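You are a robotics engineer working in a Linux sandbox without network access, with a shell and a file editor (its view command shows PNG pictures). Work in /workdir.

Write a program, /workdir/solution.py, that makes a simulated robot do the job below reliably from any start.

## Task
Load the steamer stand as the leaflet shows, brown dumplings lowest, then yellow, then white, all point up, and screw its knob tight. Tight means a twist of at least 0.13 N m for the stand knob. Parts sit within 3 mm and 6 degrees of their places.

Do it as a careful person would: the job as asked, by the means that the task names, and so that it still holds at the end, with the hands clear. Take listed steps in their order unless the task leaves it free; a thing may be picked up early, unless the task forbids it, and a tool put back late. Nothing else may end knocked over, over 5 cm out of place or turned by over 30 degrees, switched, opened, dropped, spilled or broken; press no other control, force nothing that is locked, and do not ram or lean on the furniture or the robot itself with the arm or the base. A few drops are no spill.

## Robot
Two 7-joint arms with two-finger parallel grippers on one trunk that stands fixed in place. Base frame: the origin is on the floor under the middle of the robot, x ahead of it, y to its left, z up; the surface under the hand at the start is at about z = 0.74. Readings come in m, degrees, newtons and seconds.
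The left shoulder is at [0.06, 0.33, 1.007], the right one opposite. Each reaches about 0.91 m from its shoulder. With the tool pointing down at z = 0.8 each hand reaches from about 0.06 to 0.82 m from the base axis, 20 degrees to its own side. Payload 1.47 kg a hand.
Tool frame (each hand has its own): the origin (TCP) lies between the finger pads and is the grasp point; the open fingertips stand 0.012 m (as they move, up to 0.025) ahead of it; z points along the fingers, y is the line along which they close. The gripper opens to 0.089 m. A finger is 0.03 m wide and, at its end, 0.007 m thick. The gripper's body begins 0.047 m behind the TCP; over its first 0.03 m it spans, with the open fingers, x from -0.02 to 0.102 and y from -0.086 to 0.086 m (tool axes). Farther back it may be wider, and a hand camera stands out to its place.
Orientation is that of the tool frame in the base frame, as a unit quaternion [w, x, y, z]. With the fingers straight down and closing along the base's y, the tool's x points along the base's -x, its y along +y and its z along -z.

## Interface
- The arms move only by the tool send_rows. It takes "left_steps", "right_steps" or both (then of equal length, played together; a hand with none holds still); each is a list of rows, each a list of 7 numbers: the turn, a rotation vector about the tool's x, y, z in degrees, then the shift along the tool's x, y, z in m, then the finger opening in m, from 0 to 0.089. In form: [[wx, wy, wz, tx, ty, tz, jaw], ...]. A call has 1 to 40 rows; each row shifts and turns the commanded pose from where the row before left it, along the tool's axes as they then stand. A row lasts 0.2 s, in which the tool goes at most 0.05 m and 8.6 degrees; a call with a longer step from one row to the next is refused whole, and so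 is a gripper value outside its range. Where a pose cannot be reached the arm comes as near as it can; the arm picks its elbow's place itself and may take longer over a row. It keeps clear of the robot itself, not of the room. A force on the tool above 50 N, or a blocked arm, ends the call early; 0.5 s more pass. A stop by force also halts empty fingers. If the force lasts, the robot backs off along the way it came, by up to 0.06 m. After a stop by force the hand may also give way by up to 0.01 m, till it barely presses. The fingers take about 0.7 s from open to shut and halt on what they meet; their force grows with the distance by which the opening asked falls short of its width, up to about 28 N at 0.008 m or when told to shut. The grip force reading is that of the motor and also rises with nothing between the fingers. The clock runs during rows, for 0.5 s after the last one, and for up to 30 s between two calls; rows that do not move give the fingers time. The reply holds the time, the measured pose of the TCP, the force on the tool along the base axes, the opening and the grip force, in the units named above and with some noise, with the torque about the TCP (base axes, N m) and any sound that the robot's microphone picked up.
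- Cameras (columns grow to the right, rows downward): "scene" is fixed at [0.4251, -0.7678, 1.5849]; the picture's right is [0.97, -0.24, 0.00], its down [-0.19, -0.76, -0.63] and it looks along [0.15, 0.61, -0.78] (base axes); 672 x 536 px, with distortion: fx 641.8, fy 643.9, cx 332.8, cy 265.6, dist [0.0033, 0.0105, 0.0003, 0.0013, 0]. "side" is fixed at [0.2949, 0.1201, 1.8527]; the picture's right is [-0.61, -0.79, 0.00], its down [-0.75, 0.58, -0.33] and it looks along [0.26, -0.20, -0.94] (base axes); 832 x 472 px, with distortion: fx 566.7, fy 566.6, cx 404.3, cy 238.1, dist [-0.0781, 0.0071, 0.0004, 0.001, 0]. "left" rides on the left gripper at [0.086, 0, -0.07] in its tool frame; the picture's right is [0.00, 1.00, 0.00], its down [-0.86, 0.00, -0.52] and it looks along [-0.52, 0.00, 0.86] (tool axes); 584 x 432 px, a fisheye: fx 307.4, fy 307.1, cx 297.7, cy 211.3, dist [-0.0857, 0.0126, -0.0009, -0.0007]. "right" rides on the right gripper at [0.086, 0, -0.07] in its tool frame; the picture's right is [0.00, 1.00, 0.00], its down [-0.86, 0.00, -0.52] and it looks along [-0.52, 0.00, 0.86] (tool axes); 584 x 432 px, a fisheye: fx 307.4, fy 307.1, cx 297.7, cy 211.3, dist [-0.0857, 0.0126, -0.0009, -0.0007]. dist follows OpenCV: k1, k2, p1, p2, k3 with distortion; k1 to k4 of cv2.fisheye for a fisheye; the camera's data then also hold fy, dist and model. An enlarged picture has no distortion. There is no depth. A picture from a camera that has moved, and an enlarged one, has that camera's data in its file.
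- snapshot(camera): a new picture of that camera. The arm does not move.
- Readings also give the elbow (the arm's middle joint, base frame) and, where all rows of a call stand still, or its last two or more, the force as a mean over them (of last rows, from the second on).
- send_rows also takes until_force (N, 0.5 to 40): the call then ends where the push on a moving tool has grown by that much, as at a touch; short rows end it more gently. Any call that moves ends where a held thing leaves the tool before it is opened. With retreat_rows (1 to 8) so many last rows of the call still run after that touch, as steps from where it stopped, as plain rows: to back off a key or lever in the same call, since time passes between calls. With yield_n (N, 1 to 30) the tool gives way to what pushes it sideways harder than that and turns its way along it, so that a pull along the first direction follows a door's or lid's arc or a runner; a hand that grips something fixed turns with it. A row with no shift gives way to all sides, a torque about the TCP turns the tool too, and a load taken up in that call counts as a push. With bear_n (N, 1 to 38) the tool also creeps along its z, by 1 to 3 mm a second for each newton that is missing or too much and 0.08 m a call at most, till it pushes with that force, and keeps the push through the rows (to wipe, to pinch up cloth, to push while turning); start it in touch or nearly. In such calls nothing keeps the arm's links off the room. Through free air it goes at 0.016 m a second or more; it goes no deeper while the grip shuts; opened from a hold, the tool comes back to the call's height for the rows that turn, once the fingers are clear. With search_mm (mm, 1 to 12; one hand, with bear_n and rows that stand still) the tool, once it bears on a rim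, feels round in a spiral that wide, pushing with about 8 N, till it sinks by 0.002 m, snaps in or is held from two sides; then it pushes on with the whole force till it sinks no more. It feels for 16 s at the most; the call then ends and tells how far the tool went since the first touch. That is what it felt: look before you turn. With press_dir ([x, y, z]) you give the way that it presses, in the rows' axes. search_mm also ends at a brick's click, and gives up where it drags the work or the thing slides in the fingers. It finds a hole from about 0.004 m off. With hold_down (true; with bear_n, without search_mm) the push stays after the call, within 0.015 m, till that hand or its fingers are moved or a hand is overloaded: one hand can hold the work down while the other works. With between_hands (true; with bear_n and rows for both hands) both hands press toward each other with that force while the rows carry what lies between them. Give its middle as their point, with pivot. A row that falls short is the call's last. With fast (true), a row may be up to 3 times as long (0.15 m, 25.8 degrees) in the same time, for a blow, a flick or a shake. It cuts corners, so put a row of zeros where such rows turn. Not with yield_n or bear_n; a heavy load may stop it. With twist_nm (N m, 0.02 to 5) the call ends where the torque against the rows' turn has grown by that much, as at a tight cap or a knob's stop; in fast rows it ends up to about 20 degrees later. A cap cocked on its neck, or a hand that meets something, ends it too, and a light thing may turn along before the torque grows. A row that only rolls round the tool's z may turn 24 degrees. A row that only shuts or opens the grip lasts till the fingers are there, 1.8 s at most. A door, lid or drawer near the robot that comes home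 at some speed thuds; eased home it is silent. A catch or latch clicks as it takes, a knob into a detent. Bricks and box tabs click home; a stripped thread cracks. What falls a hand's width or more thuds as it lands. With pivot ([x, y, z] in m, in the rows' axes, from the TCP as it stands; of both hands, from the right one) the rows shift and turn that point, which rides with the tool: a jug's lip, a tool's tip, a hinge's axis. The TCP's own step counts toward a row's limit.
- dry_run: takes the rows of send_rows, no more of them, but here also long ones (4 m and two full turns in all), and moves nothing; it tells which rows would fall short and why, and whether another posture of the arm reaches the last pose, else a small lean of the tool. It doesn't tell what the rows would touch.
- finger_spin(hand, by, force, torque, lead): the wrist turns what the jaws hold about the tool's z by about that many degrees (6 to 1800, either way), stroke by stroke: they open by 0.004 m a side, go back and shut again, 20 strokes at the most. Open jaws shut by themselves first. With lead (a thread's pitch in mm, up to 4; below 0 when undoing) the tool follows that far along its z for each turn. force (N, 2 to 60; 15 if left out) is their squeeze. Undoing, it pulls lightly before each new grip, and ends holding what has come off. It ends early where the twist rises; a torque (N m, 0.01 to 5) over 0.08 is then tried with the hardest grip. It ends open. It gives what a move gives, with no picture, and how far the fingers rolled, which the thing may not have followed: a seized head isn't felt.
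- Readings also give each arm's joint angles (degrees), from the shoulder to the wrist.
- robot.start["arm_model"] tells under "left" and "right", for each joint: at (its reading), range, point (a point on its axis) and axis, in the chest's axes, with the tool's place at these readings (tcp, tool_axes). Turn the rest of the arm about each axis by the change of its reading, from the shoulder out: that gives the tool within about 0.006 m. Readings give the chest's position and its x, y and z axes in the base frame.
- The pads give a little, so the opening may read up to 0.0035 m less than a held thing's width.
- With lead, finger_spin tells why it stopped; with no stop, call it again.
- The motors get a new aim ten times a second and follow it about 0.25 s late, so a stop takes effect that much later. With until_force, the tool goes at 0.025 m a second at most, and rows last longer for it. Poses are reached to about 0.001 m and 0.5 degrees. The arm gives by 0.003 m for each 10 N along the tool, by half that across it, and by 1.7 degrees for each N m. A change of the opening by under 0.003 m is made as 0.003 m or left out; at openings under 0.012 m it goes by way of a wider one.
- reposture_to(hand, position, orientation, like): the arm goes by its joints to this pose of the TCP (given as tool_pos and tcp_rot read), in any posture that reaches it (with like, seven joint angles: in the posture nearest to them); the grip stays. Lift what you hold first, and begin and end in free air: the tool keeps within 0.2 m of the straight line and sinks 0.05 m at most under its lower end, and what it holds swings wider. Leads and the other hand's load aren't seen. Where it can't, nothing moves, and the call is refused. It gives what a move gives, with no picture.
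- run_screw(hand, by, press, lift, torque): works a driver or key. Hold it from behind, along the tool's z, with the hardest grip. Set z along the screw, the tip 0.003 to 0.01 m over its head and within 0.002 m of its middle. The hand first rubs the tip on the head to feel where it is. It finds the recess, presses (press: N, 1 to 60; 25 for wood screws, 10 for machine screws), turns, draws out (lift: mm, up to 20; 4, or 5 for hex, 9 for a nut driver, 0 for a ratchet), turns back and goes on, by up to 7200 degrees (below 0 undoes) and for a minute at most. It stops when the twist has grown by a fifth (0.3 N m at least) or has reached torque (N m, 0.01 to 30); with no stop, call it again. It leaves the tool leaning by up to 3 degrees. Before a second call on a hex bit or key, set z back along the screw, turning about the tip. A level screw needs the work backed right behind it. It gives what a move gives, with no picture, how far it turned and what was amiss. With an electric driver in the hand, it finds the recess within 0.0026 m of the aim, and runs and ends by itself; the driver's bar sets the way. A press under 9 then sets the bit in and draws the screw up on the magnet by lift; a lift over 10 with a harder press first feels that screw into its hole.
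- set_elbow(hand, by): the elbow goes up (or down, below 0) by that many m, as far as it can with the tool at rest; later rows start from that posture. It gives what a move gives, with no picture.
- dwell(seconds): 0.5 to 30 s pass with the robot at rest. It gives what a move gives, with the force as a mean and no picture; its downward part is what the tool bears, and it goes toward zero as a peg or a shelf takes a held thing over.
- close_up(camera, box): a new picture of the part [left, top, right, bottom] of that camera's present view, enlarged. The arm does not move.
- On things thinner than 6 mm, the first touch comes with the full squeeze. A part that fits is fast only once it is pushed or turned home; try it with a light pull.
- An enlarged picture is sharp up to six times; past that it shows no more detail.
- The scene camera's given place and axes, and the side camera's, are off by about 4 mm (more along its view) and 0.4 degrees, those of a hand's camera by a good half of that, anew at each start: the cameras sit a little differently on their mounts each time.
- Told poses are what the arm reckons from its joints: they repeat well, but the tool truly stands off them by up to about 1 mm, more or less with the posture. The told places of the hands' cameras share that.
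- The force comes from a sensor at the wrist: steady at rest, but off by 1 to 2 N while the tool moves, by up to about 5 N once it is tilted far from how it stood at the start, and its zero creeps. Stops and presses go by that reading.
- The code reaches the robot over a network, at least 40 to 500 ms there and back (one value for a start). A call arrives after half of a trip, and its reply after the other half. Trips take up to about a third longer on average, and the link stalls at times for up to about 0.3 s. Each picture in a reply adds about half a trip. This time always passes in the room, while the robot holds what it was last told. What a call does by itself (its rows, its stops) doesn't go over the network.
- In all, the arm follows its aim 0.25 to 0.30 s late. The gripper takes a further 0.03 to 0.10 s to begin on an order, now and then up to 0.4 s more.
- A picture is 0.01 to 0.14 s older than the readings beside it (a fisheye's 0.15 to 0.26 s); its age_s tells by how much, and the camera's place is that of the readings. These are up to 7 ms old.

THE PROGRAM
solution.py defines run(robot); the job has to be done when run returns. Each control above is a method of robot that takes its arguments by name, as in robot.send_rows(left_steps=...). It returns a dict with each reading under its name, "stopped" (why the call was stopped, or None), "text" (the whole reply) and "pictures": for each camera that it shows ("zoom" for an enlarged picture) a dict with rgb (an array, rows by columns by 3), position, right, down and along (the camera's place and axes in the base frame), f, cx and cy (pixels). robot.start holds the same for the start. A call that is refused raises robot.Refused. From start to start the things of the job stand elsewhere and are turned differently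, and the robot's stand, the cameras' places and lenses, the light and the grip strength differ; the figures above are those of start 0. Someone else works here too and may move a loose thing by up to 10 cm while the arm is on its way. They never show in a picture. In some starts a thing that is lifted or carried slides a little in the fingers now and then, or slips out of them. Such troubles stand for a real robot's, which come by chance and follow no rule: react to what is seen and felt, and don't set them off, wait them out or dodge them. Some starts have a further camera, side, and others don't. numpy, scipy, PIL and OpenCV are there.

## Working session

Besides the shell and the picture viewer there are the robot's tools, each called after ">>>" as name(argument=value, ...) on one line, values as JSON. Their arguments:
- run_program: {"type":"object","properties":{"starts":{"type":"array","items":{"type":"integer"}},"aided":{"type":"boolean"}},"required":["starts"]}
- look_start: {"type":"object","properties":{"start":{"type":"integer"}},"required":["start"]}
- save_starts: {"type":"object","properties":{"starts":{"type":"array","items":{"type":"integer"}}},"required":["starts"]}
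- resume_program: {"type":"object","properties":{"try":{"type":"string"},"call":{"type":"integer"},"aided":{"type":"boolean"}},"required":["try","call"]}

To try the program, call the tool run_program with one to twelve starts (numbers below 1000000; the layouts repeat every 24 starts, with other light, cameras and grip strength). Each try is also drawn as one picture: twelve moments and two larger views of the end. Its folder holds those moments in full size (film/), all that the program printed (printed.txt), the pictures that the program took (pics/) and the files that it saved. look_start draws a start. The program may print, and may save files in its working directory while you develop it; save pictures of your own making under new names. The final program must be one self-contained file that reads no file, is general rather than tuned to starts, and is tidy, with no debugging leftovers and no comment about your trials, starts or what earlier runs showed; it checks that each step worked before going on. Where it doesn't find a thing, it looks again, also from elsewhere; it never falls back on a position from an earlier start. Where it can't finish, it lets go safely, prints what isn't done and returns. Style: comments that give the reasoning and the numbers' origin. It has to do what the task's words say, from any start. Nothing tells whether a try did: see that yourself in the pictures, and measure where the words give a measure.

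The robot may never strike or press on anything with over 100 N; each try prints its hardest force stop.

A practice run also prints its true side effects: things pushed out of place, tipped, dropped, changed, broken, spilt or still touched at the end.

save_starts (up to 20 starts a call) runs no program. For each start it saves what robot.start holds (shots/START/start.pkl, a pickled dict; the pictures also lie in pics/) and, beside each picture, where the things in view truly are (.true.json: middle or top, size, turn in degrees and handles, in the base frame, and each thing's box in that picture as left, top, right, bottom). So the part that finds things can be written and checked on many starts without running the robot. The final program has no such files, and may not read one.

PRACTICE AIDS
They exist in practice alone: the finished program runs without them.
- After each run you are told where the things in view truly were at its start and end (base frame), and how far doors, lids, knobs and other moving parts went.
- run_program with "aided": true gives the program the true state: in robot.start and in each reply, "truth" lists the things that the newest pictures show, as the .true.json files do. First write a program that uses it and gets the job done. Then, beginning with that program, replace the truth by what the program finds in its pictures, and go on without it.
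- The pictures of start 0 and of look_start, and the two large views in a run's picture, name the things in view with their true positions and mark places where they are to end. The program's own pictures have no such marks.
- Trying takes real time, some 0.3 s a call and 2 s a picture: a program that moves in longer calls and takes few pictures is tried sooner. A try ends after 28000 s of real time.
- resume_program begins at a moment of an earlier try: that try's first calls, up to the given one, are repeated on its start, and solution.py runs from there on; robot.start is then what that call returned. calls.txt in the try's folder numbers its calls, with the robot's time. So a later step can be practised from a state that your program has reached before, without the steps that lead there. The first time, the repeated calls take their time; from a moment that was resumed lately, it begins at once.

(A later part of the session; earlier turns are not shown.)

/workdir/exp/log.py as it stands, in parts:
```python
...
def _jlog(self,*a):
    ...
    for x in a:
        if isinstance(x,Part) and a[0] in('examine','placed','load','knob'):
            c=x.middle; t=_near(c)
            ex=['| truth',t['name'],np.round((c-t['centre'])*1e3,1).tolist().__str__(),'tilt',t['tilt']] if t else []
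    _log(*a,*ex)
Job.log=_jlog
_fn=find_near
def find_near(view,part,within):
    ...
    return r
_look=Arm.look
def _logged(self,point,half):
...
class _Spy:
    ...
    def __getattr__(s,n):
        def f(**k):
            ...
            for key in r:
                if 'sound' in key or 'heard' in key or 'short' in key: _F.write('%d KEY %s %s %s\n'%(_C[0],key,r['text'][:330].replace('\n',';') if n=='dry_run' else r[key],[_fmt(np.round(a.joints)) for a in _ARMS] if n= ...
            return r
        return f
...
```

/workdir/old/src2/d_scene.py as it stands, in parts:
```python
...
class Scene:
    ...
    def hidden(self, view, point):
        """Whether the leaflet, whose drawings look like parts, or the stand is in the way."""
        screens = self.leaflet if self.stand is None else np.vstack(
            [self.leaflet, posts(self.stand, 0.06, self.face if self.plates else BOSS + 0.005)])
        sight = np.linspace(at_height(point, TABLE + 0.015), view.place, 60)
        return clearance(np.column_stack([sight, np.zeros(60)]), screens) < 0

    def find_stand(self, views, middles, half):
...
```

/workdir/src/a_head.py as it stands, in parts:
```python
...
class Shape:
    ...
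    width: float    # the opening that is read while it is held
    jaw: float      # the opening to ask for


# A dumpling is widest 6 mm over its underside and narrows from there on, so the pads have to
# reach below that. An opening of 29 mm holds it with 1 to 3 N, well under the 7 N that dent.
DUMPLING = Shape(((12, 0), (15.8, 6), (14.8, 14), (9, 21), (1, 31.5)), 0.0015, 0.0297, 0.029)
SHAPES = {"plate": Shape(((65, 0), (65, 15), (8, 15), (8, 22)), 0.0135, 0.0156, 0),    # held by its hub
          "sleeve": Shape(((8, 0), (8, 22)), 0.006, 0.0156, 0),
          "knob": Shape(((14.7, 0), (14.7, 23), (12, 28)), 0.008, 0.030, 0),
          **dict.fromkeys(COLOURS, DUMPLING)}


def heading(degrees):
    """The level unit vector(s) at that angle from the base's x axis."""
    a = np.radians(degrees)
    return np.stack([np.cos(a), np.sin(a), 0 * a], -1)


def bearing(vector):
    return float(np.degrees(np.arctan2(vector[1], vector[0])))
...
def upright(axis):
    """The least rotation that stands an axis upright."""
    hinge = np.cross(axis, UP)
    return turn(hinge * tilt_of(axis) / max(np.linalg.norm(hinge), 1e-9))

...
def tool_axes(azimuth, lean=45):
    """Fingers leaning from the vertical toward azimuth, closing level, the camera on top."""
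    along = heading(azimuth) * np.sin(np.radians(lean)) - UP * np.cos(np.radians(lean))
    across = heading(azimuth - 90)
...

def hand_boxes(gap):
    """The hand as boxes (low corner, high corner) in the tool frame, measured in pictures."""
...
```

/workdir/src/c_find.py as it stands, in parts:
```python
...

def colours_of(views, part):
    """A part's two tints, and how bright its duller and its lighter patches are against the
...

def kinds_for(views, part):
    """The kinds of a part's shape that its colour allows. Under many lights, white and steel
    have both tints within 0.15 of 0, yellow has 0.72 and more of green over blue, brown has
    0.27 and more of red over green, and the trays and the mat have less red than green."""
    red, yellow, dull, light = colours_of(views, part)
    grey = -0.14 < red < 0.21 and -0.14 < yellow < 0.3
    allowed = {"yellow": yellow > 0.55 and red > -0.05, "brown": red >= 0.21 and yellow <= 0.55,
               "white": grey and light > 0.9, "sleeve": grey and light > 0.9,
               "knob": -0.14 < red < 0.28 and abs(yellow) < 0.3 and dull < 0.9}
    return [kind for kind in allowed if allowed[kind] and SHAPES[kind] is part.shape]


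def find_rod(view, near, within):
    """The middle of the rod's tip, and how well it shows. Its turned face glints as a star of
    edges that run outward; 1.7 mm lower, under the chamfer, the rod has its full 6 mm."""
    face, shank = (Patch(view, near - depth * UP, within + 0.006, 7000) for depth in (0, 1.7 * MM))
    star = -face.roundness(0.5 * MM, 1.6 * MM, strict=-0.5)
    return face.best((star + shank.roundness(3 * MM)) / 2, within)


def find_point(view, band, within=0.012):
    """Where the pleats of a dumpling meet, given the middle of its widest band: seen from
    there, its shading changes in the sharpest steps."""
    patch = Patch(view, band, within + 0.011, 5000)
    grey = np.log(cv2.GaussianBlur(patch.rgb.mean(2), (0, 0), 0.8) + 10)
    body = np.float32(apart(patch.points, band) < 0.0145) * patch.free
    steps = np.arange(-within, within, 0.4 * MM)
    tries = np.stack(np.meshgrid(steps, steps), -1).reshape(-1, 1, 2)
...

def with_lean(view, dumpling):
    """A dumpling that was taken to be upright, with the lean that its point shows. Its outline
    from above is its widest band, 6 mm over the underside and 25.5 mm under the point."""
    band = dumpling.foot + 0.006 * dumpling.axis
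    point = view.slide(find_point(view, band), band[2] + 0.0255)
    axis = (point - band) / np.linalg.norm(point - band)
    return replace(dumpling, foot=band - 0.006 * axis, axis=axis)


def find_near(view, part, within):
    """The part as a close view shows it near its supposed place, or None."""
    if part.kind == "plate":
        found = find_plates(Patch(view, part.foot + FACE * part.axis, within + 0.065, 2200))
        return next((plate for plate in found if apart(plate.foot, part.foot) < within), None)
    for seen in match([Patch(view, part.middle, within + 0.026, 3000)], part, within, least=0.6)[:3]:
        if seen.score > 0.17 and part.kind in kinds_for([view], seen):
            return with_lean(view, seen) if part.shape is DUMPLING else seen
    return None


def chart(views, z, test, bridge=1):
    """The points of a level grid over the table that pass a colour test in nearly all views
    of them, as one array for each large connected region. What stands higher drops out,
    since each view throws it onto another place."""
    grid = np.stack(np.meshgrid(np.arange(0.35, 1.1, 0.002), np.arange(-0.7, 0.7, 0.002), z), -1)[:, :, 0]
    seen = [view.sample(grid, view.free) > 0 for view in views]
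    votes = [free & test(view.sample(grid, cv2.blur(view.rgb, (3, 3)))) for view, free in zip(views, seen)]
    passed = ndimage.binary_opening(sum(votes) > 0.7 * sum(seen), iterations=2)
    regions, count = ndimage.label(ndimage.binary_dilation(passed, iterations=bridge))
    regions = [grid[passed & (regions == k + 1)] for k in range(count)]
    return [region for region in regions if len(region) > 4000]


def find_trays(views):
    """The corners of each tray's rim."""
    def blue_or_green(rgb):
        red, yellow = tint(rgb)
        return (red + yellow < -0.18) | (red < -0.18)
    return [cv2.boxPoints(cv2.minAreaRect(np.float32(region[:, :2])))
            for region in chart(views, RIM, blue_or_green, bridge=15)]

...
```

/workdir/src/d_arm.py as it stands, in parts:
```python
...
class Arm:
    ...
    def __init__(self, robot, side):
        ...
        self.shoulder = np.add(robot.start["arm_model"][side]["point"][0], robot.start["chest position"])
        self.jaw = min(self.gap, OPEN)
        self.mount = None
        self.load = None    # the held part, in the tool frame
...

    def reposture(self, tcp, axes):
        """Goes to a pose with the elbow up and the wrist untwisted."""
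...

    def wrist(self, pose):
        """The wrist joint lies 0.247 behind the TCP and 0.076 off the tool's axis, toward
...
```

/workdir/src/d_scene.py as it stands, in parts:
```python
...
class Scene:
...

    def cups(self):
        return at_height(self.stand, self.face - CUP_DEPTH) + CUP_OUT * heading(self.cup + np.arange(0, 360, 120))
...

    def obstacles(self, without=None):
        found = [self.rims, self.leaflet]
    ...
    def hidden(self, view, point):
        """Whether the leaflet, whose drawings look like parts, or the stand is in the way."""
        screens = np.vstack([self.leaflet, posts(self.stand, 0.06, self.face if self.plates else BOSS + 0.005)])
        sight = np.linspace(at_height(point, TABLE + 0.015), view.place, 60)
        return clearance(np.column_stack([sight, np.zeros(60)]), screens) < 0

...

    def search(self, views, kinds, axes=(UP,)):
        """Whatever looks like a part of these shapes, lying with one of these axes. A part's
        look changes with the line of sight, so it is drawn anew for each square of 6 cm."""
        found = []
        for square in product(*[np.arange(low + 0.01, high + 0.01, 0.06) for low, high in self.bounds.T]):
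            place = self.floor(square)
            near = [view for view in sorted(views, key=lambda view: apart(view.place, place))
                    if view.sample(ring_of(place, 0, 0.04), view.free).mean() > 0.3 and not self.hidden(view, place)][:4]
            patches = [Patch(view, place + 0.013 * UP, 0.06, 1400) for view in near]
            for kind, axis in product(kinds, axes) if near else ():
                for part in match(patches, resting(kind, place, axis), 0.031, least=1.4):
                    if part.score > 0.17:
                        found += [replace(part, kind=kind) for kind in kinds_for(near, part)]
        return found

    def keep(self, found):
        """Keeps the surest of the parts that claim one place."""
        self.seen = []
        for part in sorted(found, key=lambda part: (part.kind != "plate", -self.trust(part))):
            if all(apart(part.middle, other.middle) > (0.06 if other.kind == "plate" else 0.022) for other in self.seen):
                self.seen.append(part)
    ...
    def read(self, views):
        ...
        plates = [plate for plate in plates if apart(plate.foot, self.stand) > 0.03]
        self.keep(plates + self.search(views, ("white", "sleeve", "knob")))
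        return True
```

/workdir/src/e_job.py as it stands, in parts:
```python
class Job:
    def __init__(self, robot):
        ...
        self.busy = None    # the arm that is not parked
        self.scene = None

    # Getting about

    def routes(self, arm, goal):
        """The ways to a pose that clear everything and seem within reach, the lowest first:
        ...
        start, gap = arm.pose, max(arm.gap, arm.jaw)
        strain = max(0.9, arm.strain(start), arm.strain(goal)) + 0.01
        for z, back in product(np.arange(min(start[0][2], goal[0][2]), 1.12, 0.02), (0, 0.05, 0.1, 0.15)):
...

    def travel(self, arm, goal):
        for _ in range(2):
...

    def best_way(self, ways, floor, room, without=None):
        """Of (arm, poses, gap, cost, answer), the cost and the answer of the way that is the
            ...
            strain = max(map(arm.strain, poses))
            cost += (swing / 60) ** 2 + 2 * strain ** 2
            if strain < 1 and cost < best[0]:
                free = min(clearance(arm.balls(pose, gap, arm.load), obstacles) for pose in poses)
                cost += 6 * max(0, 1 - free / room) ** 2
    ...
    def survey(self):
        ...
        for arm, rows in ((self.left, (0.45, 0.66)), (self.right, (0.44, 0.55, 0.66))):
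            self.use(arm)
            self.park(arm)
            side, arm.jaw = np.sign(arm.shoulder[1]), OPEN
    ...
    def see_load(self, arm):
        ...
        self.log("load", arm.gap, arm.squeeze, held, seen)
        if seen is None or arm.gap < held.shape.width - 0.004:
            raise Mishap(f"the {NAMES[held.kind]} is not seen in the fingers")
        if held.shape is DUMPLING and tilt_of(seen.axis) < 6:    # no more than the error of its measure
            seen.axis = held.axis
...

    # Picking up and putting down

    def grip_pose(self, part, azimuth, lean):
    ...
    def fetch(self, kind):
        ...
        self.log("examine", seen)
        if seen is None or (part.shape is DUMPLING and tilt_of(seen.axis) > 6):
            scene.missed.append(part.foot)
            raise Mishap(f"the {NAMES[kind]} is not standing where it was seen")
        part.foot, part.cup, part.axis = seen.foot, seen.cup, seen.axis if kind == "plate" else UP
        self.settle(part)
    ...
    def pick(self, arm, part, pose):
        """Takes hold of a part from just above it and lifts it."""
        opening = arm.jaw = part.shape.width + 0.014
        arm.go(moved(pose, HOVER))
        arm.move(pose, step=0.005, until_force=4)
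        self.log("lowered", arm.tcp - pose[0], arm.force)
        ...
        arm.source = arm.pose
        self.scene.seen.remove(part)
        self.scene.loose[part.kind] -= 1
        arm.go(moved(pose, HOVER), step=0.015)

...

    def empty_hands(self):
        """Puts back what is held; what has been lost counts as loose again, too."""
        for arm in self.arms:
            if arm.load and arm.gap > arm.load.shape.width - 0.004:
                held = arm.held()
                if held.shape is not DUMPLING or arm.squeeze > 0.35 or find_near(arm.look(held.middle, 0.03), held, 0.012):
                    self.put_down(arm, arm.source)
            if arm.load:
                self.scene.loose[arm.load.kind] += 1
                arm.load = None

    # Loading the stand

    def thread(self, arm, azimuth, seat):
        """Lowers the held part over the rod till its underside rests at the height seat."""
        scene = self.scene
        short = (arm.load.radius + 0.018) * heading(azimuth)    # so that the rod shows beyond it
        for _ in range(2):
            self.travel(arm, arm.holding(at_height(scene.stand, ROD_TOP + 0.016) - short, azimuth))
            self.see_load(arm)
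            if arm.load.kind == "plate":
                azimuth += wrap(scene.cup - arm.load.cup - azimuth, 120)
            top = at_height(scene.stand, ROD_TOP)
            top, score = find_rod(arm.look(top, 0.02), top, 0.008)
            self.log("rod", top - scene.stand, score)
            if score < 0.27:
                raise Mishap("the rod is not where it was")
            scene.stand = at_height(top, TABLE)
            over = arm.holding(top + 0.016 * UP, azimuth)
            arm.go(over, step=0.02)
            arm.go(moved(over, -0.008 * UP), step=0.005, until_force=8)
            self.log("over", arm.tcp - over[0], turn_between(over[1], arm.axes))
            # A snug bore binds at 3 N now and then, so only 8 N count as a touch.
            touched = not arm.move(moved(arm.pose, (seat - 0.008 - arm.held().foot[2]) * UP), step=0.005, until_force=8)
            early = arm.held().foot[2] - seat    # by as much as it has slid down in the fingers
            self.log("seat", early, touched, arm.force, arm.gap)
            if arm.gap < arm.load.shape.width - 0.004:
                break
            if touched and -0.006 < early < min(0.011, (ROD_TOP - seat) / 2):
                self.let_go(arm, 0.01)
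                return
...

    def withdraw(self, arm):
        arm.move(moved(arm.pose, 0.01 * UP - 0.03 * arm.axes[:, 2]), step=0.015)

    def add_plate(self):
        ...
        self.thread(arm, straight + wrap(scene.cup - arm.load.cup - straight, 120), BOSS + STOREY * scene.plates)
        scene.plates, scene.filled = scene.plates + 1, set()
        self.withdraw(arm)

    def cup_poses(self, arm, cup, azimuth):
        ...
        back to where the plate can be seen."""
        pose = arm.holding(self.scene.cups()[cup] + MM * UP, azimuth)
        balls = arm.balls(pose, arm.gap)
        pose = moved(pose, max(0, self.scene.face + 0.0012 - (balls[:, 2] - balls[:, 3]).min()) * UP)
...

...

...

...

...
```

```bash
cd /workdir; python3 - <<'E'
def sub(s,a,b):
    assert s.count(a)==1,(s.count(a),a); return s.replace(a,b)
def cut(s,a,b,new):
    i=s.index(a); j=s.index(b,i) if b else len(s); return s[:i]+new+s[j:]
s=open('src/a_head.py').read()
s=cut(s,"    jaw: float  ","def heading",'''    jaw: float      # the opening to ask for
    tilts: tuple    # the angles at which it can come to rest, free or leaning on something
    sure: float     # the least score of a close look from above while it stands upright


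# A dumpling is widest 6 mm over its underside and narrows from there on, so the pads have to
# reach below that. An opening of 29 mm holds it with 1 to 3 N, well under the 7 N that dent.
DUMPLING = Shape(((12, 0), (15.8, 6), (14.8, 14), (9, 21), (1, 31.5)), 0.0015, 0.0297, 0.029,
                 (0, 30, 59, 80, 99, 115, 130, 150), 0.2)
SHAPES = {"plate": Shape(((65, 0), (65, 15), (8, 15), (8, 22)), 0.0135, 0.0156, 0, (0,), 0),    # held by its hub
          "sleeve": Shape(((8, 0), (8, 22)), 0.006, 0.0156, 0, (0, 90), 0.5),
          "knob": Shape(((14.7, 0), (14.7, 23), (12, 28)), 0.008, 0.030, 0, (0, 90, 180), 0.4),
          **dict.fromkeys(COLOURS, DUMPLING)}


''')
s=sub(s,"def bearing(",'''def leaning(tilt, azimuth):
    """The unit vector that leans by tilt from the vertical toward azimuth."""
    return heading(azimuth) * np.sin(np.radians(tilt)) + UP * np.cos(np.radians(tilt))


def bearing(''')
s=sub(s,"along = heading(azimuth) * np.sin(np.radians(lean)) - UP * np.cos(np.radians(lean))","along = leaning(180 - lean, azimuth)")
s=sub(s,'''    hinge = np.cross(axis, UP)
    return turn(hinge * tilt_of(axis) / max(np.linalg.norm(hinge), 1e-9))''','''    return turn(tilt_of(axis) * heading(bearing(axis) - 90))''')
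s=sub(s,"def hand_boxes",'''def over(pose, floor, gap):
    """The pose, raised if need be till the fingertips are 1.2 mm over the height floor."""
    corners = np.array(list(product((-0.015, 0.015), (-gap / 2 - 0.008, gap / 2 + 0.008), [finger_reach(gap)])))
    return moved(pose, max(0, floor + 0.0012 - (pose[0] + corners @ pose[1].T)[:, 2].min()) * UP)


def hand_boxes''')
open('src/a_head.py','w').write(s)

s=open('src/c_find.py').read()
s=cut(s,"def colours_of","def find_rod",'''def kinds_for(views, part):
    """The kinds of a part's shape that its colour allows.

    Under many lights, white and steel have both tints within 0.2 of 0, yellow has 0.72 and
    more of green over blue, brown 0.2 and more of red over green, and the trays and the mat
    have less red than green. A warm light on white is told from brown by its brightness.
    """
    disc, found = ring_of(part.middle, 2 * MM, 0.75 * part.radius), []
    for view in views:
        shown = view.sample(disc, view.free) > 0
        if shown.mean() > 0.5:
            rgb, usual = view.sample(disc)[shown], np.percentile(view.rgb[::8, ::8].mean(2), 60)
            found.append([*tint(np.median(rgb, 0)), *np.percentile(rgb.mean(1), (30, 80)) / usual])
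    if not found:
        return []
    red, yellow, dull, light = np.median(found, 0)
    pale = light - 2.5 * red > 0.7
    self_log_colours(red, yellow, dull, light)
    allowed = {"yellow": yellow > 0.58 and red > -0.05,
               "brown": yellow <= 0.58 and red > 0.13 and not pale,
               "white": -0.14 < yellow < 0.32 and -0.17 < red < 0.28 and pale,
               "sleeve": light > 1,    # it mirrors whatever is near
               "knob": abs(yellow) < 0.3 and -0.17 < red < 0.3 and dull < 0.9}
    return [kind for kind in allowed if allowed[kind] and SHAPES[kind] is part.shape]


''').replace("    self_log_colours(red, yellow, dull, light)\n","    log.colours = red, yellow, dull, light\n")
s=cut(s,"def find_point","def chart",'''def with_lean(view, dumpling):
    """A dumpling that was taken to be upright, with the lean that its point shows; None if no
    point shows. Its outline from above is its widest band, 6 mm over the underside and
    25.5 mm under the point. Seen from the point, where the pleats meet, its shading changes
    in the sharpest steps; the soft edges of shadows are filtered out first."""
    band = dumpling.foot + 0.006 * dumpling.axis
    patch = Patch(view, band, 0.024, 5000)
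    grey = np.log(cv2.GaussianBlur(patch.rgb.mean(2), (0, 0), 0.8) + 10)
    grey -= cv2.GaussianBlur(grey, (0, 0), 4)
    body = np.float32(apart(patch.points, band) < 0.0135) * patch.free
    steps = np.arange(-12, 12, 0.4) * MM
    tries = np.stack(np.meshgrid(steps, steps), -1).reshape(-1, 1, 2)
    total, count = 0, 0
    for radius in np.arange(2.5, 11, 0.5) * MM:
        where = np.float32((tries + radius * heading(np.arange(0, 365, 5))[:, :2]) * patch.scale + patch.half)
        inside = cv2.remap(body, where, None, cv2.INTER_LINEAR)
        inside = inside[:, 1:] * inside[:, :-1]
        total += inside * np.clip(np.diff(cv2.remap(grey, where, None, cv2.INTER_LINEAR), axis=1), -0.03, 0.03)
        count += inside
    sharp = ((total / (count + 4)) ** 2).sum(1)
    log.clear = sharp.max() / np.percentile(sharp, 90)
    if sharp.max() < 1.7 * np.percentile(sharp, 90):
        return None
    axis = view.slide(band + np.r_[tries[sharp.argmax(), 0], 0], band[2] + 0.0255) - band
    axis /= np.linalg.norm(axis)
    return replace(dumpling, foot=band - 0.006 * axis, axis=axis)


def find_near(view, part, within):
    """The part as a close view shows it, about upright and near its supposed place, or None."""
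    if part.kind == "plate":
        found = find_plates(Patch(view, part.foot + FACE * part.axis, within + 0.065, 2200))
        return next((plate for plate in found if apart(plate.foot, part.foot) < within), None)
    for seen in match([Patch(view, part.middle, within + 0.026, 3000)], part, within, least=0.6)[:3]:
        if seen.score > 0.17 and part.kind in kinds_for([view], seen):
            return with_lean(view, seen) if part.shape is DUMPLING else seen
    return None


def find_pose(views, part, floors):
    """The part, standing or toppled on one of these heights, as it best fits views from
    several sides, or None. From above alone, a toppled dumpling is as round as an upright one."""
    patches = [Patch(view, at_height(part.middle, floors[0] + 0.013), 0.05, 1800) for view in views]
    guesses = [resting(part.kind, at_height(part.middle, floor), leaning(tilt, azimuth)) for floor in floors
               for tilt in part.shape.tilts for azimuth in range(0, 360, 12 if tilt % 180 else 360)]
    found = [seen for guess in guesses for seen in match(patches, guess, 0.022, least=1.4)[:1]
             if seen.score > 0.22 and part.kind in kinds_for(views, seen)]
    return max(found, key=lambda seen: seen.score, default=None)


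''')
open('src/c_find.py','w').write(s)

s=open('src/d_scene.py').read()
s=sub(s,"    def obstacles",'''    def on_plate(self, part):
        return self.plates and apart(part.middle, self.stand) < 0.066

    def obstacles''')
s=cut(s,"        screens = ","        return clearance(np.col",'''        screens = self.leaflet
        if not self.plates or apart(point, self.stand) > 0.06 or point[2] < self.face - 0.01:
            screens = np.vstack([screens, posts(self.stand, 0.06, self.face + 0.015 if self.plates else BOSS + 0.005)])
        sight = np.linspace(point + 0.012 * UP, view.place, 60)
''')
s=cut(s,"    def search","    def keep",'''    def search(self, views, kinds, axes=(UP,)):
        """Whatever looks like a part of these shapes, with one of these axes, on the table or
        astray on the top plate. A part's look changes with the line of sight, so it is drawn
        anew for each square of 6 cm."""
        squares = product(*[np.arange(low + 0.01, high + 0.01, 0.06) for low, high in self.bounds.T])
        places, found = [self.floor(square) for square in squares], []
        if self.plates:
            places += list(at_height(self.stand, self.face - 0.004) + 0.04 * heading(self.cup + np.arange(0, 360, 60)))
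        for place in places:
            near = [view for view in sorted(views, key=lambda view: apart(view.place, place))
                    if view.sample(ring_of(place, 0, 0.04), view.free).mean() > 0.3 and not self.hidden(view, place)][:4]
            patches = [Patch(view, place + 0.013 * UP, 0.06, 1400) for view in near]
            for kind, axis in product(kinds, axes) if near else ():
                for part in match(patches, resting(kind, place, axis), 0.031, least=1.4):
                    if part.score > 0.17 and bool(self.on_plate(part)) == (place[2] > RIM):
                        found += [replace(part, kind=kind) for kind in kinds_for(near, part)]
        known = [self.stand] + [self.cups()[cup] for cup in self.filled]
        return [part for part in found if apart(part.middle, known).min() > 0.019]

''')
s=sub(s,'''        self.keep(plates + self.search(views, ("white", "sleeve", "knob")))
''','''        self.keep(plates + self.search(views, ("white", "sleeve", "knob")))
        # A toppled dumpling or knob still passes for an upright one, but not so a sleeve.
        if sum(part.kind == "sleeve" and self.trust(part) > 0.3 for part in self.seen) < self.loose["sleeve"]:
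            self.keep(self.seen + self.search(views, ("sleeve",), heading(np.arange(0, 180, 22.5))))
''')
s+='''
    def free_spots(self):
        """Places on the table's front half with room for a small part, and a cost for each:
        it is best where much is free and a tray's rim would stop what rolls."""
        obstacles, found = self.obstacles(), []
        for spot in product(np.arange(self.bounds[0][0] + 0.06, 0.7, 0.025), np.arange(*self.bounds[:, 1] + (0.08, -0.08), 0.025)):
            spot = self.floor(spot)
            room = clearance(np.array([[*spot, 0]]), obstacles)
            if room > 0.028:
                found.append((spot, 60 * (0.05 - room) + (spot[2] == TABLE)))
        return found
'''
open('src/d_scene.py','w').write(s)

s=open('src/d_arm.py').read()
s=sub(s,'''        self.jaw = min(self.gap, OPEN)
''','''        self.sense = np.sign(robot.start["arm_model"][side]["axis"][0][2])    # one arm counts its turns backward
        self.jaw = min(self.gap, OPEN)
''')
s=cut(s,"    def reposture","    def wrist",'''    def roll(self, degrees, rate, lead=0, **limits):
        """Turns about the tool's axis, rate degrees a row, going lead along it in all."""
        count = int(abs(degrees) / rate) + 1
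        return self.send([[0, 0, float(degrees / count), 0, 0, float(lead / count), self.jaw]] * count, **limits)

    def press(self, depth, degrees=0):
        """A short step along and about the tool's axis, with still rows for a steady reading."""
        self.send([[0, 0, degrees / 2, 0, 0, depth / 2, self.jaw]] * 2 + [[0, 0, 0, 0, 0, 0, self.jaw]] * 2)

    @property
    def rolled(self):
        """The last joint's angle, growing as a right-hand screw is driven."""
        return self.sense * self.joints[6]

    def reposture(self, tcp, axes):
        """Goes to a pose with the elbow up and the wrist untwisted."""
        x, y, z, w = Rotation.from_matrix(axes).as_quat()
        like = [float(self.sense * bearing(tcp - self.shoulder)), 0, 0, 135, 0, 10, 0]
        self.note(self.robot.reposture_to(hand=self.side, position=[float(v) for v in tcp],
                                          orientation=[float(v) for v in (w, x, y, z)], like=like))

    def twist(self):
        """How far the upper arm or the forearm is turned about itself."""
        return max(abs(self.joints[2]), abs(self.joints[4]))

''')
s+='''
    def holds(self):
        """A dumpling hardly keeps the fingers from their aim, but it loads their motor."""
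        return self.gap > self.load.shape.width - 0.004 and self.squeeze > 0.35
'''
open('src/d_arm.py','w').write(s)

s=open('src/e_job.py').read()
s=sub(s,'''        self.scene = None

''','''        self.scene = None
        self.failures = 0   # of the present step
        self.dice = np.random.default_rng(0)

''')
s=sub(s,'''        strain = max(0.9, arm''','''        if clearance(arm.balls(goal, arm.jaw, arm.load), obstacles) < -0.002:
            return
        strain = max(0.9, arm''')
s=cut(s,"    def travel","    def best_way",'''    def try_routes(self, arm, goal):
        route = next((route for route in islice(self.routes(arm, goal), 6) if arm.reaches(*route)), None)
        if route:
            arm.go(*route)
        return bool(route)

    def travel(self, arm, goal):
        if not self.try_routes(arm, goal):
            self.ready(arm, afresh=True)
            if not self.try_routes(arm, goal):
                raise Mishap(f"the {arm.side} hand finds no free way")

    def parked(self, arm):
        side = np.sign(arm.shoulder[1])
        return np.array([0.48, 0.48 * side, 1.02]), tool_axes(20 * side, 35)

    def park(self, arm):
        if not self.try_routes(arm, self.parked(arm)):    # then by the joints, from high above everything
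            arm.move(moved(arm.pose, 0.04 * UP), (at_height(arm.tcp - 0.1 * heading(arm.azimuth), 1.02), arm.axes))
            if arm.tcp[2] < 1:
                raise Mishap(f"the {arm.side} hand cannot rise")
            arm.reposture(*self.parked(arm))
        if arm.twist() > 20:
            arm.reposture(*self.parked(arm))

    def use(self, arm):
        """Only one arm is over the table's middle at a time."""
        if self.busy not in (None, arm):
            self.park(self.busy)
        self.busy = arm

    def ready(self, arm, afresh=False):
        """Gets an arm into its plain posture, with the upper arm leaning forward. Where that
        passes the vertical on a straight way, the shoulder's joints spin on to their ends."""
        self.use(arm)
        if afresh or arm.twist() > 60 or arm.joints[1] < 5:
            self.park(arm)
            arm.reposture(np.array([0.72, arm.shoulder[1], 1.01]), tool_axes(0))

''')
s=sub(s,"cost += (swing / 60) ** 2 + 2 * strain ** 2\n","cost += (swing / 60) ** 2 + 2 * strain ** 2\n            cost += max(self.failures - 1, 0) * 0.5 * self.dice.random()    # not the same way that failed twice\n")
s=sub(s,"if seen is None or arm.gap < held.shape.width - 0.004:","if seen is None or not arm.holds():")
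s=sub(s,"if held.shape is DUMPLING and tilt_of(seen.axis) < 6:    # no more than the error of its measure","if held.shape is DUMPLING and tilt_of(seen.axis) < 4:    # no more than the error of its measure")
s=sub(s,"    # Picking up and putting down\n",'''    def look_down_on_stack(self, arm):
        self.ready(arm)
        arm.jaw = 0.08
        self.travel(arm, corner_pose(at_height(self.scene.stand, ROD_TOP + 0.04), bearing(self.scene.stand - arm.shoulder), 0.03))
        self.see_stack(arm)

    def look_round(self, arm, part):
        """Views of a part from its left, from above and from its right."""
        azimuth, views = bearing(part.foot - arm.shoulder), []
        arm.jaw = 0.08
        for back, aside in ((0.13, 0.17), (0.03, 0), (0.13, -0.17)):
            place = at_height(part.foot + aside * heading(azimuth + 90), 0.95)
            if any(self.try_routes(arm, (place - (back + more) * heading(azimuth), tool_axes(azimuth, 35))) for more in (0, 0.1)):
                views.append(arm.look(part.middle, 0.06))
        return [view for view in views if not self.scene.hidden(view, at_height(part.middle, part.rings()[..., 2].min()))]

    def seated(self, arm, colour, cup):
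        """Whether a dumpling stands point up in the cup, whose flat bottom gives it 2.5 mm of play."""
        place = self.scene.cups()[cup]
        seen = find_near(arm.look(place + 0.01 * UP, 0.04), Part(colour, place), 0.012)
        self.log("placed", seen, seen and seen.foot - place)
        return seen is not None and apart(seen.foot, place) < 0.004 and tilt_of(seen.axis) < 6

    # Picking up and putting down
''')
s=sub(s,'''        self.use(arm)
        arm.jaw = part.shape.width + 0.025''','''        self.ready(arm)
        arm.jaw = part.shape.width + 0.025''')
s=cut(s,"        if seen is None or (part.shape is DUMPLING","        part.foot, part.cup",'''        if kind != "plate" and not (seen and seen.score > part.shape.sure and tilt_of(seen.axis) < 4.5):
            seen = self.set_right(arm, part)
        if seen is None:
            scene.missed.append(part.foot)
            raise Mishap(f"the {NAMES[kind]} is not where it was seen")
''')
s=sub(s,'''        opening = arm.jaw = part.shape.width + 0.014
        arm.go(moved(pose, HOVER))
''','''        opening = arm.jaw = part.shape.width + 0.014
        self.travel(arm, moved(pose, HOVER))
''')
s=cut(s,"    def empty_hands","    # Loading the stand",'''    def empty_hands(self):
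        """Puts back what is held; what has been lost counts as loose again, too."""
        for arm in self.arms:
            if arm.load and arm.holds():
                self.put_down(arm, arm.source)
            elif arm.load:
                self.scene.loose[arm.load.kind] += 1
                arm.load = None

    def plan_turn(self, part, floor):
        """How to take a part across its axis so that leaning the hand stands it up:
        (arm, pose, the lean at which to set it down). Between the leans of -35 and 65 degrees
        neither the camera nor the gripper's body comes lower than the fingertips."""
        ways, leans = [], range(-35, 66, 5)
        for arm, swing, lean in product(self.arms, range(-120, 121, 8), (-35, -25, 0, 25, 45, 55, 65)):
            axes = tool_axes(bearing(part.foot - arm.shoulder) + swing, lean)
            axis = axes.T @ part.axis
            if abs(axis[1]) < (0.5 if part.shape is DUMPLING else 0.15):
                pose = part.foot + 0.01 * part.axis - (finger_reach(part.shape.width) - 0.009) * axes[:, 2], axes
                pose = over(pose, floor, part.shape.width)
                rest, last = min((tilt_of(tool_axes(0, last) @ axis), last) for last in leans)
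                cost = min(rest, 70) / 8 + 30 * axis[1] ** 2 + 2 * (arm is self.left) + (last < 0)
                ways.append((arm, [pose, moved(pose, HOVER)], part.shape.width + 0.016, cost, (arm, pose, last)))
        return self.best_way(sorted(ways, key=lambda way: way[3]), floor, 0.005, part)[1]

    def plan_setting_down(self, arm, lean):
        """The pose in which the held part rests on a free spot, or None."""
        ways = []
        for (spot, cost), swing in product(self.scene.free_spots(), (0, -35, 35)):
            axes = tool_axes(bearing(spot - arm.shoulder) + swing, lean)
            pose = resting(arm.load.kind, spot, axes @ arm.load.axis).foot - axes @ arm.load.foot, axes
            pose = over(pose, spot[2], arm.gap)
            ways.append((arm, [pose], arm.gap + 0.016, cost + 3 * apart(spot, arm.tcp), pose))
        return self.best_way(sorted(ways, key=lambda way: way[3]), TRAY, 0.015)[1]

    def set_right(self, arm, part):
        """Looks at a doubtful part from several sides. Gives it if it stands upright on the
        table after all, and None if it is not there. A part that is toppled, or astray on the
        plate, is stood on a free spot, and the step has to begin again."""
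        scene = self.scene
        floors = scene.face - np.linspace(CUP_DEPTH, 0, 3) if scene.on_plate(part) else [scene.floor(part.middle)[2]]
        views = self.look_round(arm, part)
        seen = find_pose(views, part, floors) if views else None
        self.log("pose", seen, seen and bearing(seen.axis), len(views))
        if seen is None or (tilt_of(seen.axis) < 1 and not scene.on_plate(part)):
            return seen
        part.foot, part.axis = seen.foot, seen.axis
        way = self.plan_turn(part, floors[-1])
        if way is None:
            raise Mishap(f"a fallen {NAMES[part.kind]} is out of reach")
        arm, pose, lean = way
        self.log("turn", arm.side, bearing(pose[1][:, 1]) + 90, 180 - tilt_of(pose[1][:, 2]), lean)
        self.ready(arm)
        self.pick(arm, part, pose)
        self.put_down(arm, self.plan_setting_down(arm, lean) or pose)
        raise Mishap(f"a fallen {NAMES[part.kind]} had to be set right")

    def clear_up(self):
        """Deals with the parts that have fallen onto the plate, or are known to lie."""
        scene, arm = self.scene, self.right
        for part in scene.parts:
            if part.kind != "plate" and (scene.on_plate(part) or tilt_of(part.axis) > 45):
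                cup = int(apart(scene.cups(), part.middle).argmin()) if scene.plates else None
                if scene.on_plate(part) and part.kind == COLOURS[scene.plates - 1] and cup not in scene.filled:
                    self.look_down_on_stack(arm)
                    if self.seated(arm, part.kind, cup):
                        scene.take_away(part)
                        scene.filled.add(cup)
                        continue
                self.ready(arm)
                if self.set_right(arm, part) is None:
                    scene.missed.append(part.foot)
                    scene.seen.remove(part)

''')
s=sub(s,'''        self.scene.seen.remove(part)
        self.scene.loose[part.kind] -= 1
''','''        self.scene.take_away(part)
''')
s=cut(s,"            over = arm.holding(top","    def withdraw",'''            above = arm.holding(top + 0.016 * UP, azimuth)
            arm.go(above, step=0.02)
            arm.go(moved(above, -0.008 * UP), step=0.005, until_force=8)    # takes out what the long step missed
            self.log("over", arm.tcp - above[0], turn_between(above[1], arm.axes))
            # A snug bore binds at 3 N now and then, so only 8 N count as a touch.
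            arm.move(moved(arm.pose, (seat - 0.009 - arm.held().foot[2]) * UP), step=0.005, until_force=8)
            early = arm.held().foot[2] - seat    # by as much as it has slid down in the fingers
            self.log("seat", early, arm.force, arm.gap)
            if not arm.holds():
                break
            if -0.005 < early < min(0.011, (ROD_TOP - seat) / 2):
                return
            arm.go((at_height(arm.tcp, above[0][2]), arm.axes), step=0.01)
        raise Mishap(f"the {NAMES[arm.load.kind]} did not go down the rod")

''')
s=sub(s,"    def withdraw(self, arm):\n","    def withdraw(self, arm):\n        self.let_go(arm, 0.01)\n")
s=sub(s,'''        scene.plates, scene.filled = scene.plates + 1, set()
''','''        # It may have turned in the fingers on its way down; the cups are to be one above another.
        seen = find_near(arm.look(arm.held().middle, 0.08), arm.held(), 0.012)
        self.log("turned", seen and wrap(scene.cup - seen.cup, 120), seen)
        if seen and 1 < abs(error := wrap(scene.cup - seen.cup, 120)) < 20:
            rod, spin = arm.held().foot, turn(error * UP)
            arm.move((rod + spin @ (arm.tcp - rod) + 0.5 * MM * UP, spin @ arm.axes))
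        scene.plates, scene.filled = scene.plates + 1, set()
''')
s=cut(s,"        pose = arm.holding(self.scene.cups()","        return [pose] +","        pose = over(arm.holding(self.scene.cups()[cup] + MM * UP, azimuth), self.scene.face, arm.gap)\n")
s=cut(s,"        if np.linalg.norm(arm.tcp - pose[0]) > 0.008:","    def add_sleeve",'''        if np.linalg.norm(arm.tcp - pose[0]) > 0.008:
            raise Mishap("something is in the way to the cup")
        self.let_go(arm, 0.007)
        arm.move(above, step=0.01)
        if not self.seated(arm, colour, cup):
            scene.loose[colour] += 1
            raise Mishap(f"a {NAMES[colour]} does not sit right")
        scene.filled.add(cup)
        arm.go(before, step=0.02)

    def fill_plate(self, colour):
        scene = self.scene
        while len(scene.filled) < 3:
            self.add_dumpling(colour)
            self.failures = 0
        self.look_down_on_stack(self.right)    # the last chance to mend what the next plate covers
        for cup in range(3):
            if not self.seated(self.right, colour, cup):
                scene.filled.remove(cup)
                scene.loose[colour] += 1
        if len(scene.filled) < 3:
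            raise Mishap(f"a {NAMES[colour]} has been disturbed")

''')
s=cut(s,"    def add_knob",None,'''    def add_knob(self):
        if not self.scene.knob_on:
            arm = self.fetch("knob")
            self.thread(arm, bearing(self.scene.stand - arm.shoulder), KNOB_REST)
            self.withdraw(arm)
            self.scene.knob_on = True
        self.tighten(min(self.arms, key=lambda arm: apart(arm.shoulder, self.scene.stand)))

    # Screwing the knob down

    def tighten(self, arm):
        scene = self.scene
        self.look_down_on_stack(arm)
        knob = Part("knob", at_height(scene.stand, KNOB_REST))
        knob = find_near(arm.look(knob.middle, 0.04), knob, 0.008)
        self.log("knob", knob, scene.stand)
        if knob is None:
            scene.knob_on, scene.loose["knob"] = False, 1
            raise Mishap("the knob is not on the rod")
        arm.jaw, tcp = 0.044, knob.foot + 0.024 * UP    # the fingertips end just over its underside
        arm.go(moved(arm.pose, 0.03 * UP), (tcp + 0.05 * UP, tool_axes(arm.azimuth, 0)))
        arm.go((tcp, arm.axes), step=0.01, until_force=8)
        for _ in range(14):    # the thread has 6.5 turns of 1 mm, and a stroke makes three quarters of one
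            arm.roll(-140 - arm.rolled, 23)
            arm.go((tcp, arm.axes))
            idle, start = arm.torque[2], arm.rolled
            arm.grip(0)
            if not arm.gap > 0.026:
                arm.grip(0.044)
                raise Mishap("the fingers did not get hold of the knob")
            arm.press(0.003)    # 5 N keep the stand from turning with the running knob
            seated = not arm.roll(140 - start, 20, 0.0008, twist_nm=0.08)
            tcp = tcp - (arm.rolled - start) / 360 * MM * UP
            self.log("stroke", arm.rolled, arm.gap, arm.force, arm.torque[2], idle)
            tight = seated and self.last_twist(arm, idle)
            arm.press(-0.003)
            arm.grip(0.044)
            if tight:
                return arm.go(moved(arm.pose, 0.06 * UP))
        raise Mishap("the knob does not come tight")

    def last_twist(self, arm, idle):
        """Turns the seated knob on till it resists with 0.24 N m, well over the 0.13 asked for
        and the readings' noise of 0.02; tells whether the wrist's range sufficed. The twist grows
        by 0.02 N m for each 4 degrees, and each 10 N of push hold the stand against 0.23 N m."""
        depth, twists = 0.010, [0, 0]
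        arm.press(depth)
        while arm.rolled < 165 and np.mean(twists[-2:]) < 0.24 and len(twists) < 90:
            more = MM * (arm.force[2] < 18 and depth < 0.02)
            arm.press(more, 4)
            depth += more
            twists.append(arm.torque[2] - idle)
        self.log("twists", twists, arm.force)
        arm.press(0.003 - depth)
        return np.mean(twists[-2:]) >= 0.24

    # The whole

    def attempt(self, step, *arguments):
        """Does a step; after a mishap, begins it again with empty hands and a new look at everything."""
        self.failures = 0
        while self.failures < 8:
            try:
                if self.failures or not self.scene:
                    self.empty_hands()
                    self.survey()
                    self.clear_up()
                return step(*arguments)
            except (Mishap, self.robot.Refused) as why:
                print(f"Looking again: {why}.")
                self.log("MISHAP", why)
                self.failures += 1
        raise Stuck

    def unfold(self):
        for arm in self.arms:
            arm.calibrate(self.robot.start["pictures"][arm.side])
        for arm in self.arms:
            arm.move((at_height(arm.tcp, max(arm.tcp[2], 1.05)), arm.axes))
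            arm.reposture(*self.parked(arm))

    def run(self):
        steps = [step for colour in COLOURS for step in (
            (f"the plate for the {colour} dumplings", self.add_plate),
            (f"the {colour} dumplings", self.fill_plate, colour),
            (f"the sleeve over the {colour} dumplings", self.add_sleeve))] + [("the knob", self.add_knob)]
        try:
            self.unfold()
            while steps:
                self.attempt(*steps[0][1:])
                del steps[0]
            print("The stand is loaded and its knob is tight.")
        except (Stuck, self.robot.Refused):
            print("Not done:", ", ".join(step[0] for step in steps) + ".")
        try:
            self.empty_hands()
            self.use(None)
        except (Mishap, self.robot.Refused) as why:
            print(f"The hands are not parked: {why}.")


def run(robot):
    Job(robot).run()
''')
open('src/e_job.py','w').write(s)
s=open('src/d_scene.py').read()
s=sub(s,"    def cups(self)",'''    def take_away(self, part):
        self.seen.remove(part)
        self.loose[part.kind] -= 1

    def cups(self)''')
open('src/d_scene.py','w').write(s)
s=open('exp/log.py').read()
s=cut(s,"_fn=find_near","_look=Arm.look",'''class log: colours=(); clear=0
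_fn=find_near
def find_near(view,part,within):
    log.clear=0; r=_fn(view,part,within)
    if part.kind!='plate':
        _log('near',_sys._getframe(1).f_code.co_name,part.kind,r is not None,[r.score if r else 0.],log.colours,float(log.clear))
    return r
''')
s=s.replace("('examine','placed','load','knob')","('examine','placed','load','knob','pose','turned')").replace("'tilt',t['tilt']] if t","'tilt',t['tilt']] if t")
s=s.replace("r['text'][:330].replace('\\n',';') if n=='dry_run' else r[key],[_fmt(np.round(a.joints)) for a in _ARMS]","r['text'][29:170].replace('\\n',';') if n=='dry_run' else r[key],[np.round(a.joints).astype(int).tolist() for a in _ARMS if a.side+'_steps' in k]")
open('exp/log.py','w').write(s)
s=open('dev.py').read().replace("def q2R","class log: pass\ndef q2R"); open('dev.py','w').write(s)
E
cat > build.sh <<'E'
#!/bin/sh
cd /workdir; cat src/a_head.py src/b_view.py src/c_find.py src/d_scene.py src/d_arm.py src/e_job.py > all.py
if [ "$1" = dev ]; then cat all.py exp/log.py > solution.py; else grep -v '^ *self\.log(\|^ *log\.[a-z]* = ' all.py > solution.py; fi
[ -n "$2" ] && cat $2 >> solution.py
python3 -c "import ast;ast.parse(open('solution.py').read())"; wc -l solution.py
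E
./build.sh dev; python3 - <<'E'
import os; os.chdir('/workdir')
from dev import *
import time
for f in G('031_start*/v*hover'):
    v=new(f); t=min(v.d['truth'],key=lambda t:apart(t['centre'],v.aim))
    if apart(t['centre'],v.aim)>.01: k='knob'
    else: k=next(k for k in SHAPES if k in t['name'])
    log.clear=0; p=find_near(v,Part(k,at_height(v.aim,.742)),.015); print(k[:2],t['tilt'],p and (round(float(p.score),2),round(tilt_of(p.axis))),round(float(log.clear),1),end=' | ')
for s in (24,27,29):
    V=[new(f) for f in G(f'031_start{s}/v*mess')]; t=time.time(); S=Scene(V); S.read(V); print('\n',s,round(time.time()-t),len(S.free_spots()))
    T=V[-1].d['truth']+V[4].d['truth']; ims=[];L=[]
    for p in S.parts:
        if p.kind=='plate': continue
        t=min(T,key=lambda t:apart(t['centre'],p.middle)); near=[v for v in sorted(V,key=lambda v:apart(v.place,p.foot)) if v.sample(ring_of(p.middle,0,.02),v.free).all() and not S.hidden(v,S.floor(p.foot))][:4]
        q=find_pose(near,p,[S.floor(p.middle)[2]])
        print(p.kind[:2],round(float(p.score),2),round(tilt_of(p.axis)),'>',q and (round(tilt_of(q.axis)),round(float(q.score),2)),'T',t['name'][:2],t['tilt'],q and round(apart(t['centre'],q.middle)*1e3),end=' | ')
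E
```

```text
1485 solution.py
br 130 None 1.4 | br 99 (0.31, 18) 2.7 | br 130 None 1.5 | sl 90 (0.18, 0) 0.0 | ye 130 (0.63, 19) 1.7 | sl 90 None 0.0 | wh 130 (0.68, 4) 2.9 | wh 130 (0.66, 12) 3.0 | kn 130 None 0.0 | br 130 (0.38, 17) 1.9 | br 130 (0.65, 5) 2.4 | br 130 (0.46, 20) 1.8 | sl 90 None 0.0 | ye 130 None 1.6 | sl 90 None 0.0 | wh 130 (0.68, 5) 2.5 | wh 130 (0.66, 22) 3.4 | kn 130 None 0.0 | br 130 (0.37, 17) 1.9 | br 130 (0.55, 24) 1.9 | br 130 (0.61, 20) 2.0 | sl 90 None 0.0 | ye 130 (0.6, 16) 3.1 | sl 180 (0.8, 0) 0.0 | wh 130 (0.55, 20) 1.9 | wh 130 (0.61, 17) 2.1 | kn 130 None 0.0 | 
 24 69 115
sl 0.55 0 > (0, 0.6) T sp 0 1 | sl 0.44 90 > (90, 0.4) T sp 90 3 | sl 0.44 90 > (90, 0.44) T sp 90 2 | br 0.6 0 > (30, 0.6) T br 130 5 | br 0.29 0 > (99, 0.47) T br 99 0 | br 0.29 0 > (59, 0.28) T br 130 1 | ye 0.64 0 > (0, 0.66) T ye 0 1 | ye 0.51 0 > (0, 0.55) T ye 0 0 | ye 0.48 0 > (30, 0.68) T ye 130 7 | wh 0.74 0 > (0, 0.79) T wh 0 1 | wh 0.62 0 > (30, 0.74) T wh 130 6 | wh 0.6 0 > (130, 0.74) T wh 130 1 | 
 27 62 100
sl 0.72 0 > (0, 0.73) T sp 0 1 | sl 0.39 90 > (90, 0.41) T sp 90 2 | sl 0.29 90 > (90, 0.45) T sp 90 1 | kn 0.5 0 > (0, 0.5) T wh 130 59 | br 0.7 0 > (30, 0.56) T br 130 1 | br 0.54 0 > (150, 0.38) T br 130 2 | br 0.43 0 > (130, 0.59) T br 130 1 | ye 0.75 0 > (0, 0.79) T ye 0 2 | ye 0.69 0 > (0, 0.72) T ye 0 1 | ye 0.55 0 > (130, 0.7) T ye 130 1 | wh 0.69 0 > (0, 0.78) T wh 0 1 | wh 0.54 0 > (130, 0.64) T wh 130 1 | wh 0.54 0 > (130, 0.7) T wh 130 2 | 
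 29 63 97
sl 0.6 0 > (0, 0.6) T sp 180 2 | sl 0.44 0 > (0, 0.51) T sp 0 3 | sl 0.33 90 > (90, 0.32) T br 130 32 | kn 0.48 0 > (0, 0.51) T sp 0 62 | br 0.58 0 > (130, 0.67) T br 130 2 | br 0.54 0 > (30, 0.42) T br 130 10 | br 0.38 0 > (130, 0.43) T br 130 3 | ye 0.7 0 > (0, 0.7) T ye 0 2 | ye 0.62 0 > (130, 0.77) T ye 130 2 | ye 0.61 0 > (0, 0.62) T ye 0 4 | wh 0.71 0 > (0, 0.71) T wh 0 3 | wh 0.5 0 > (30, 0.67) T wh 130 8 | wh 0.41 0 > (30, 0.5) T wh 130 4 | 
```

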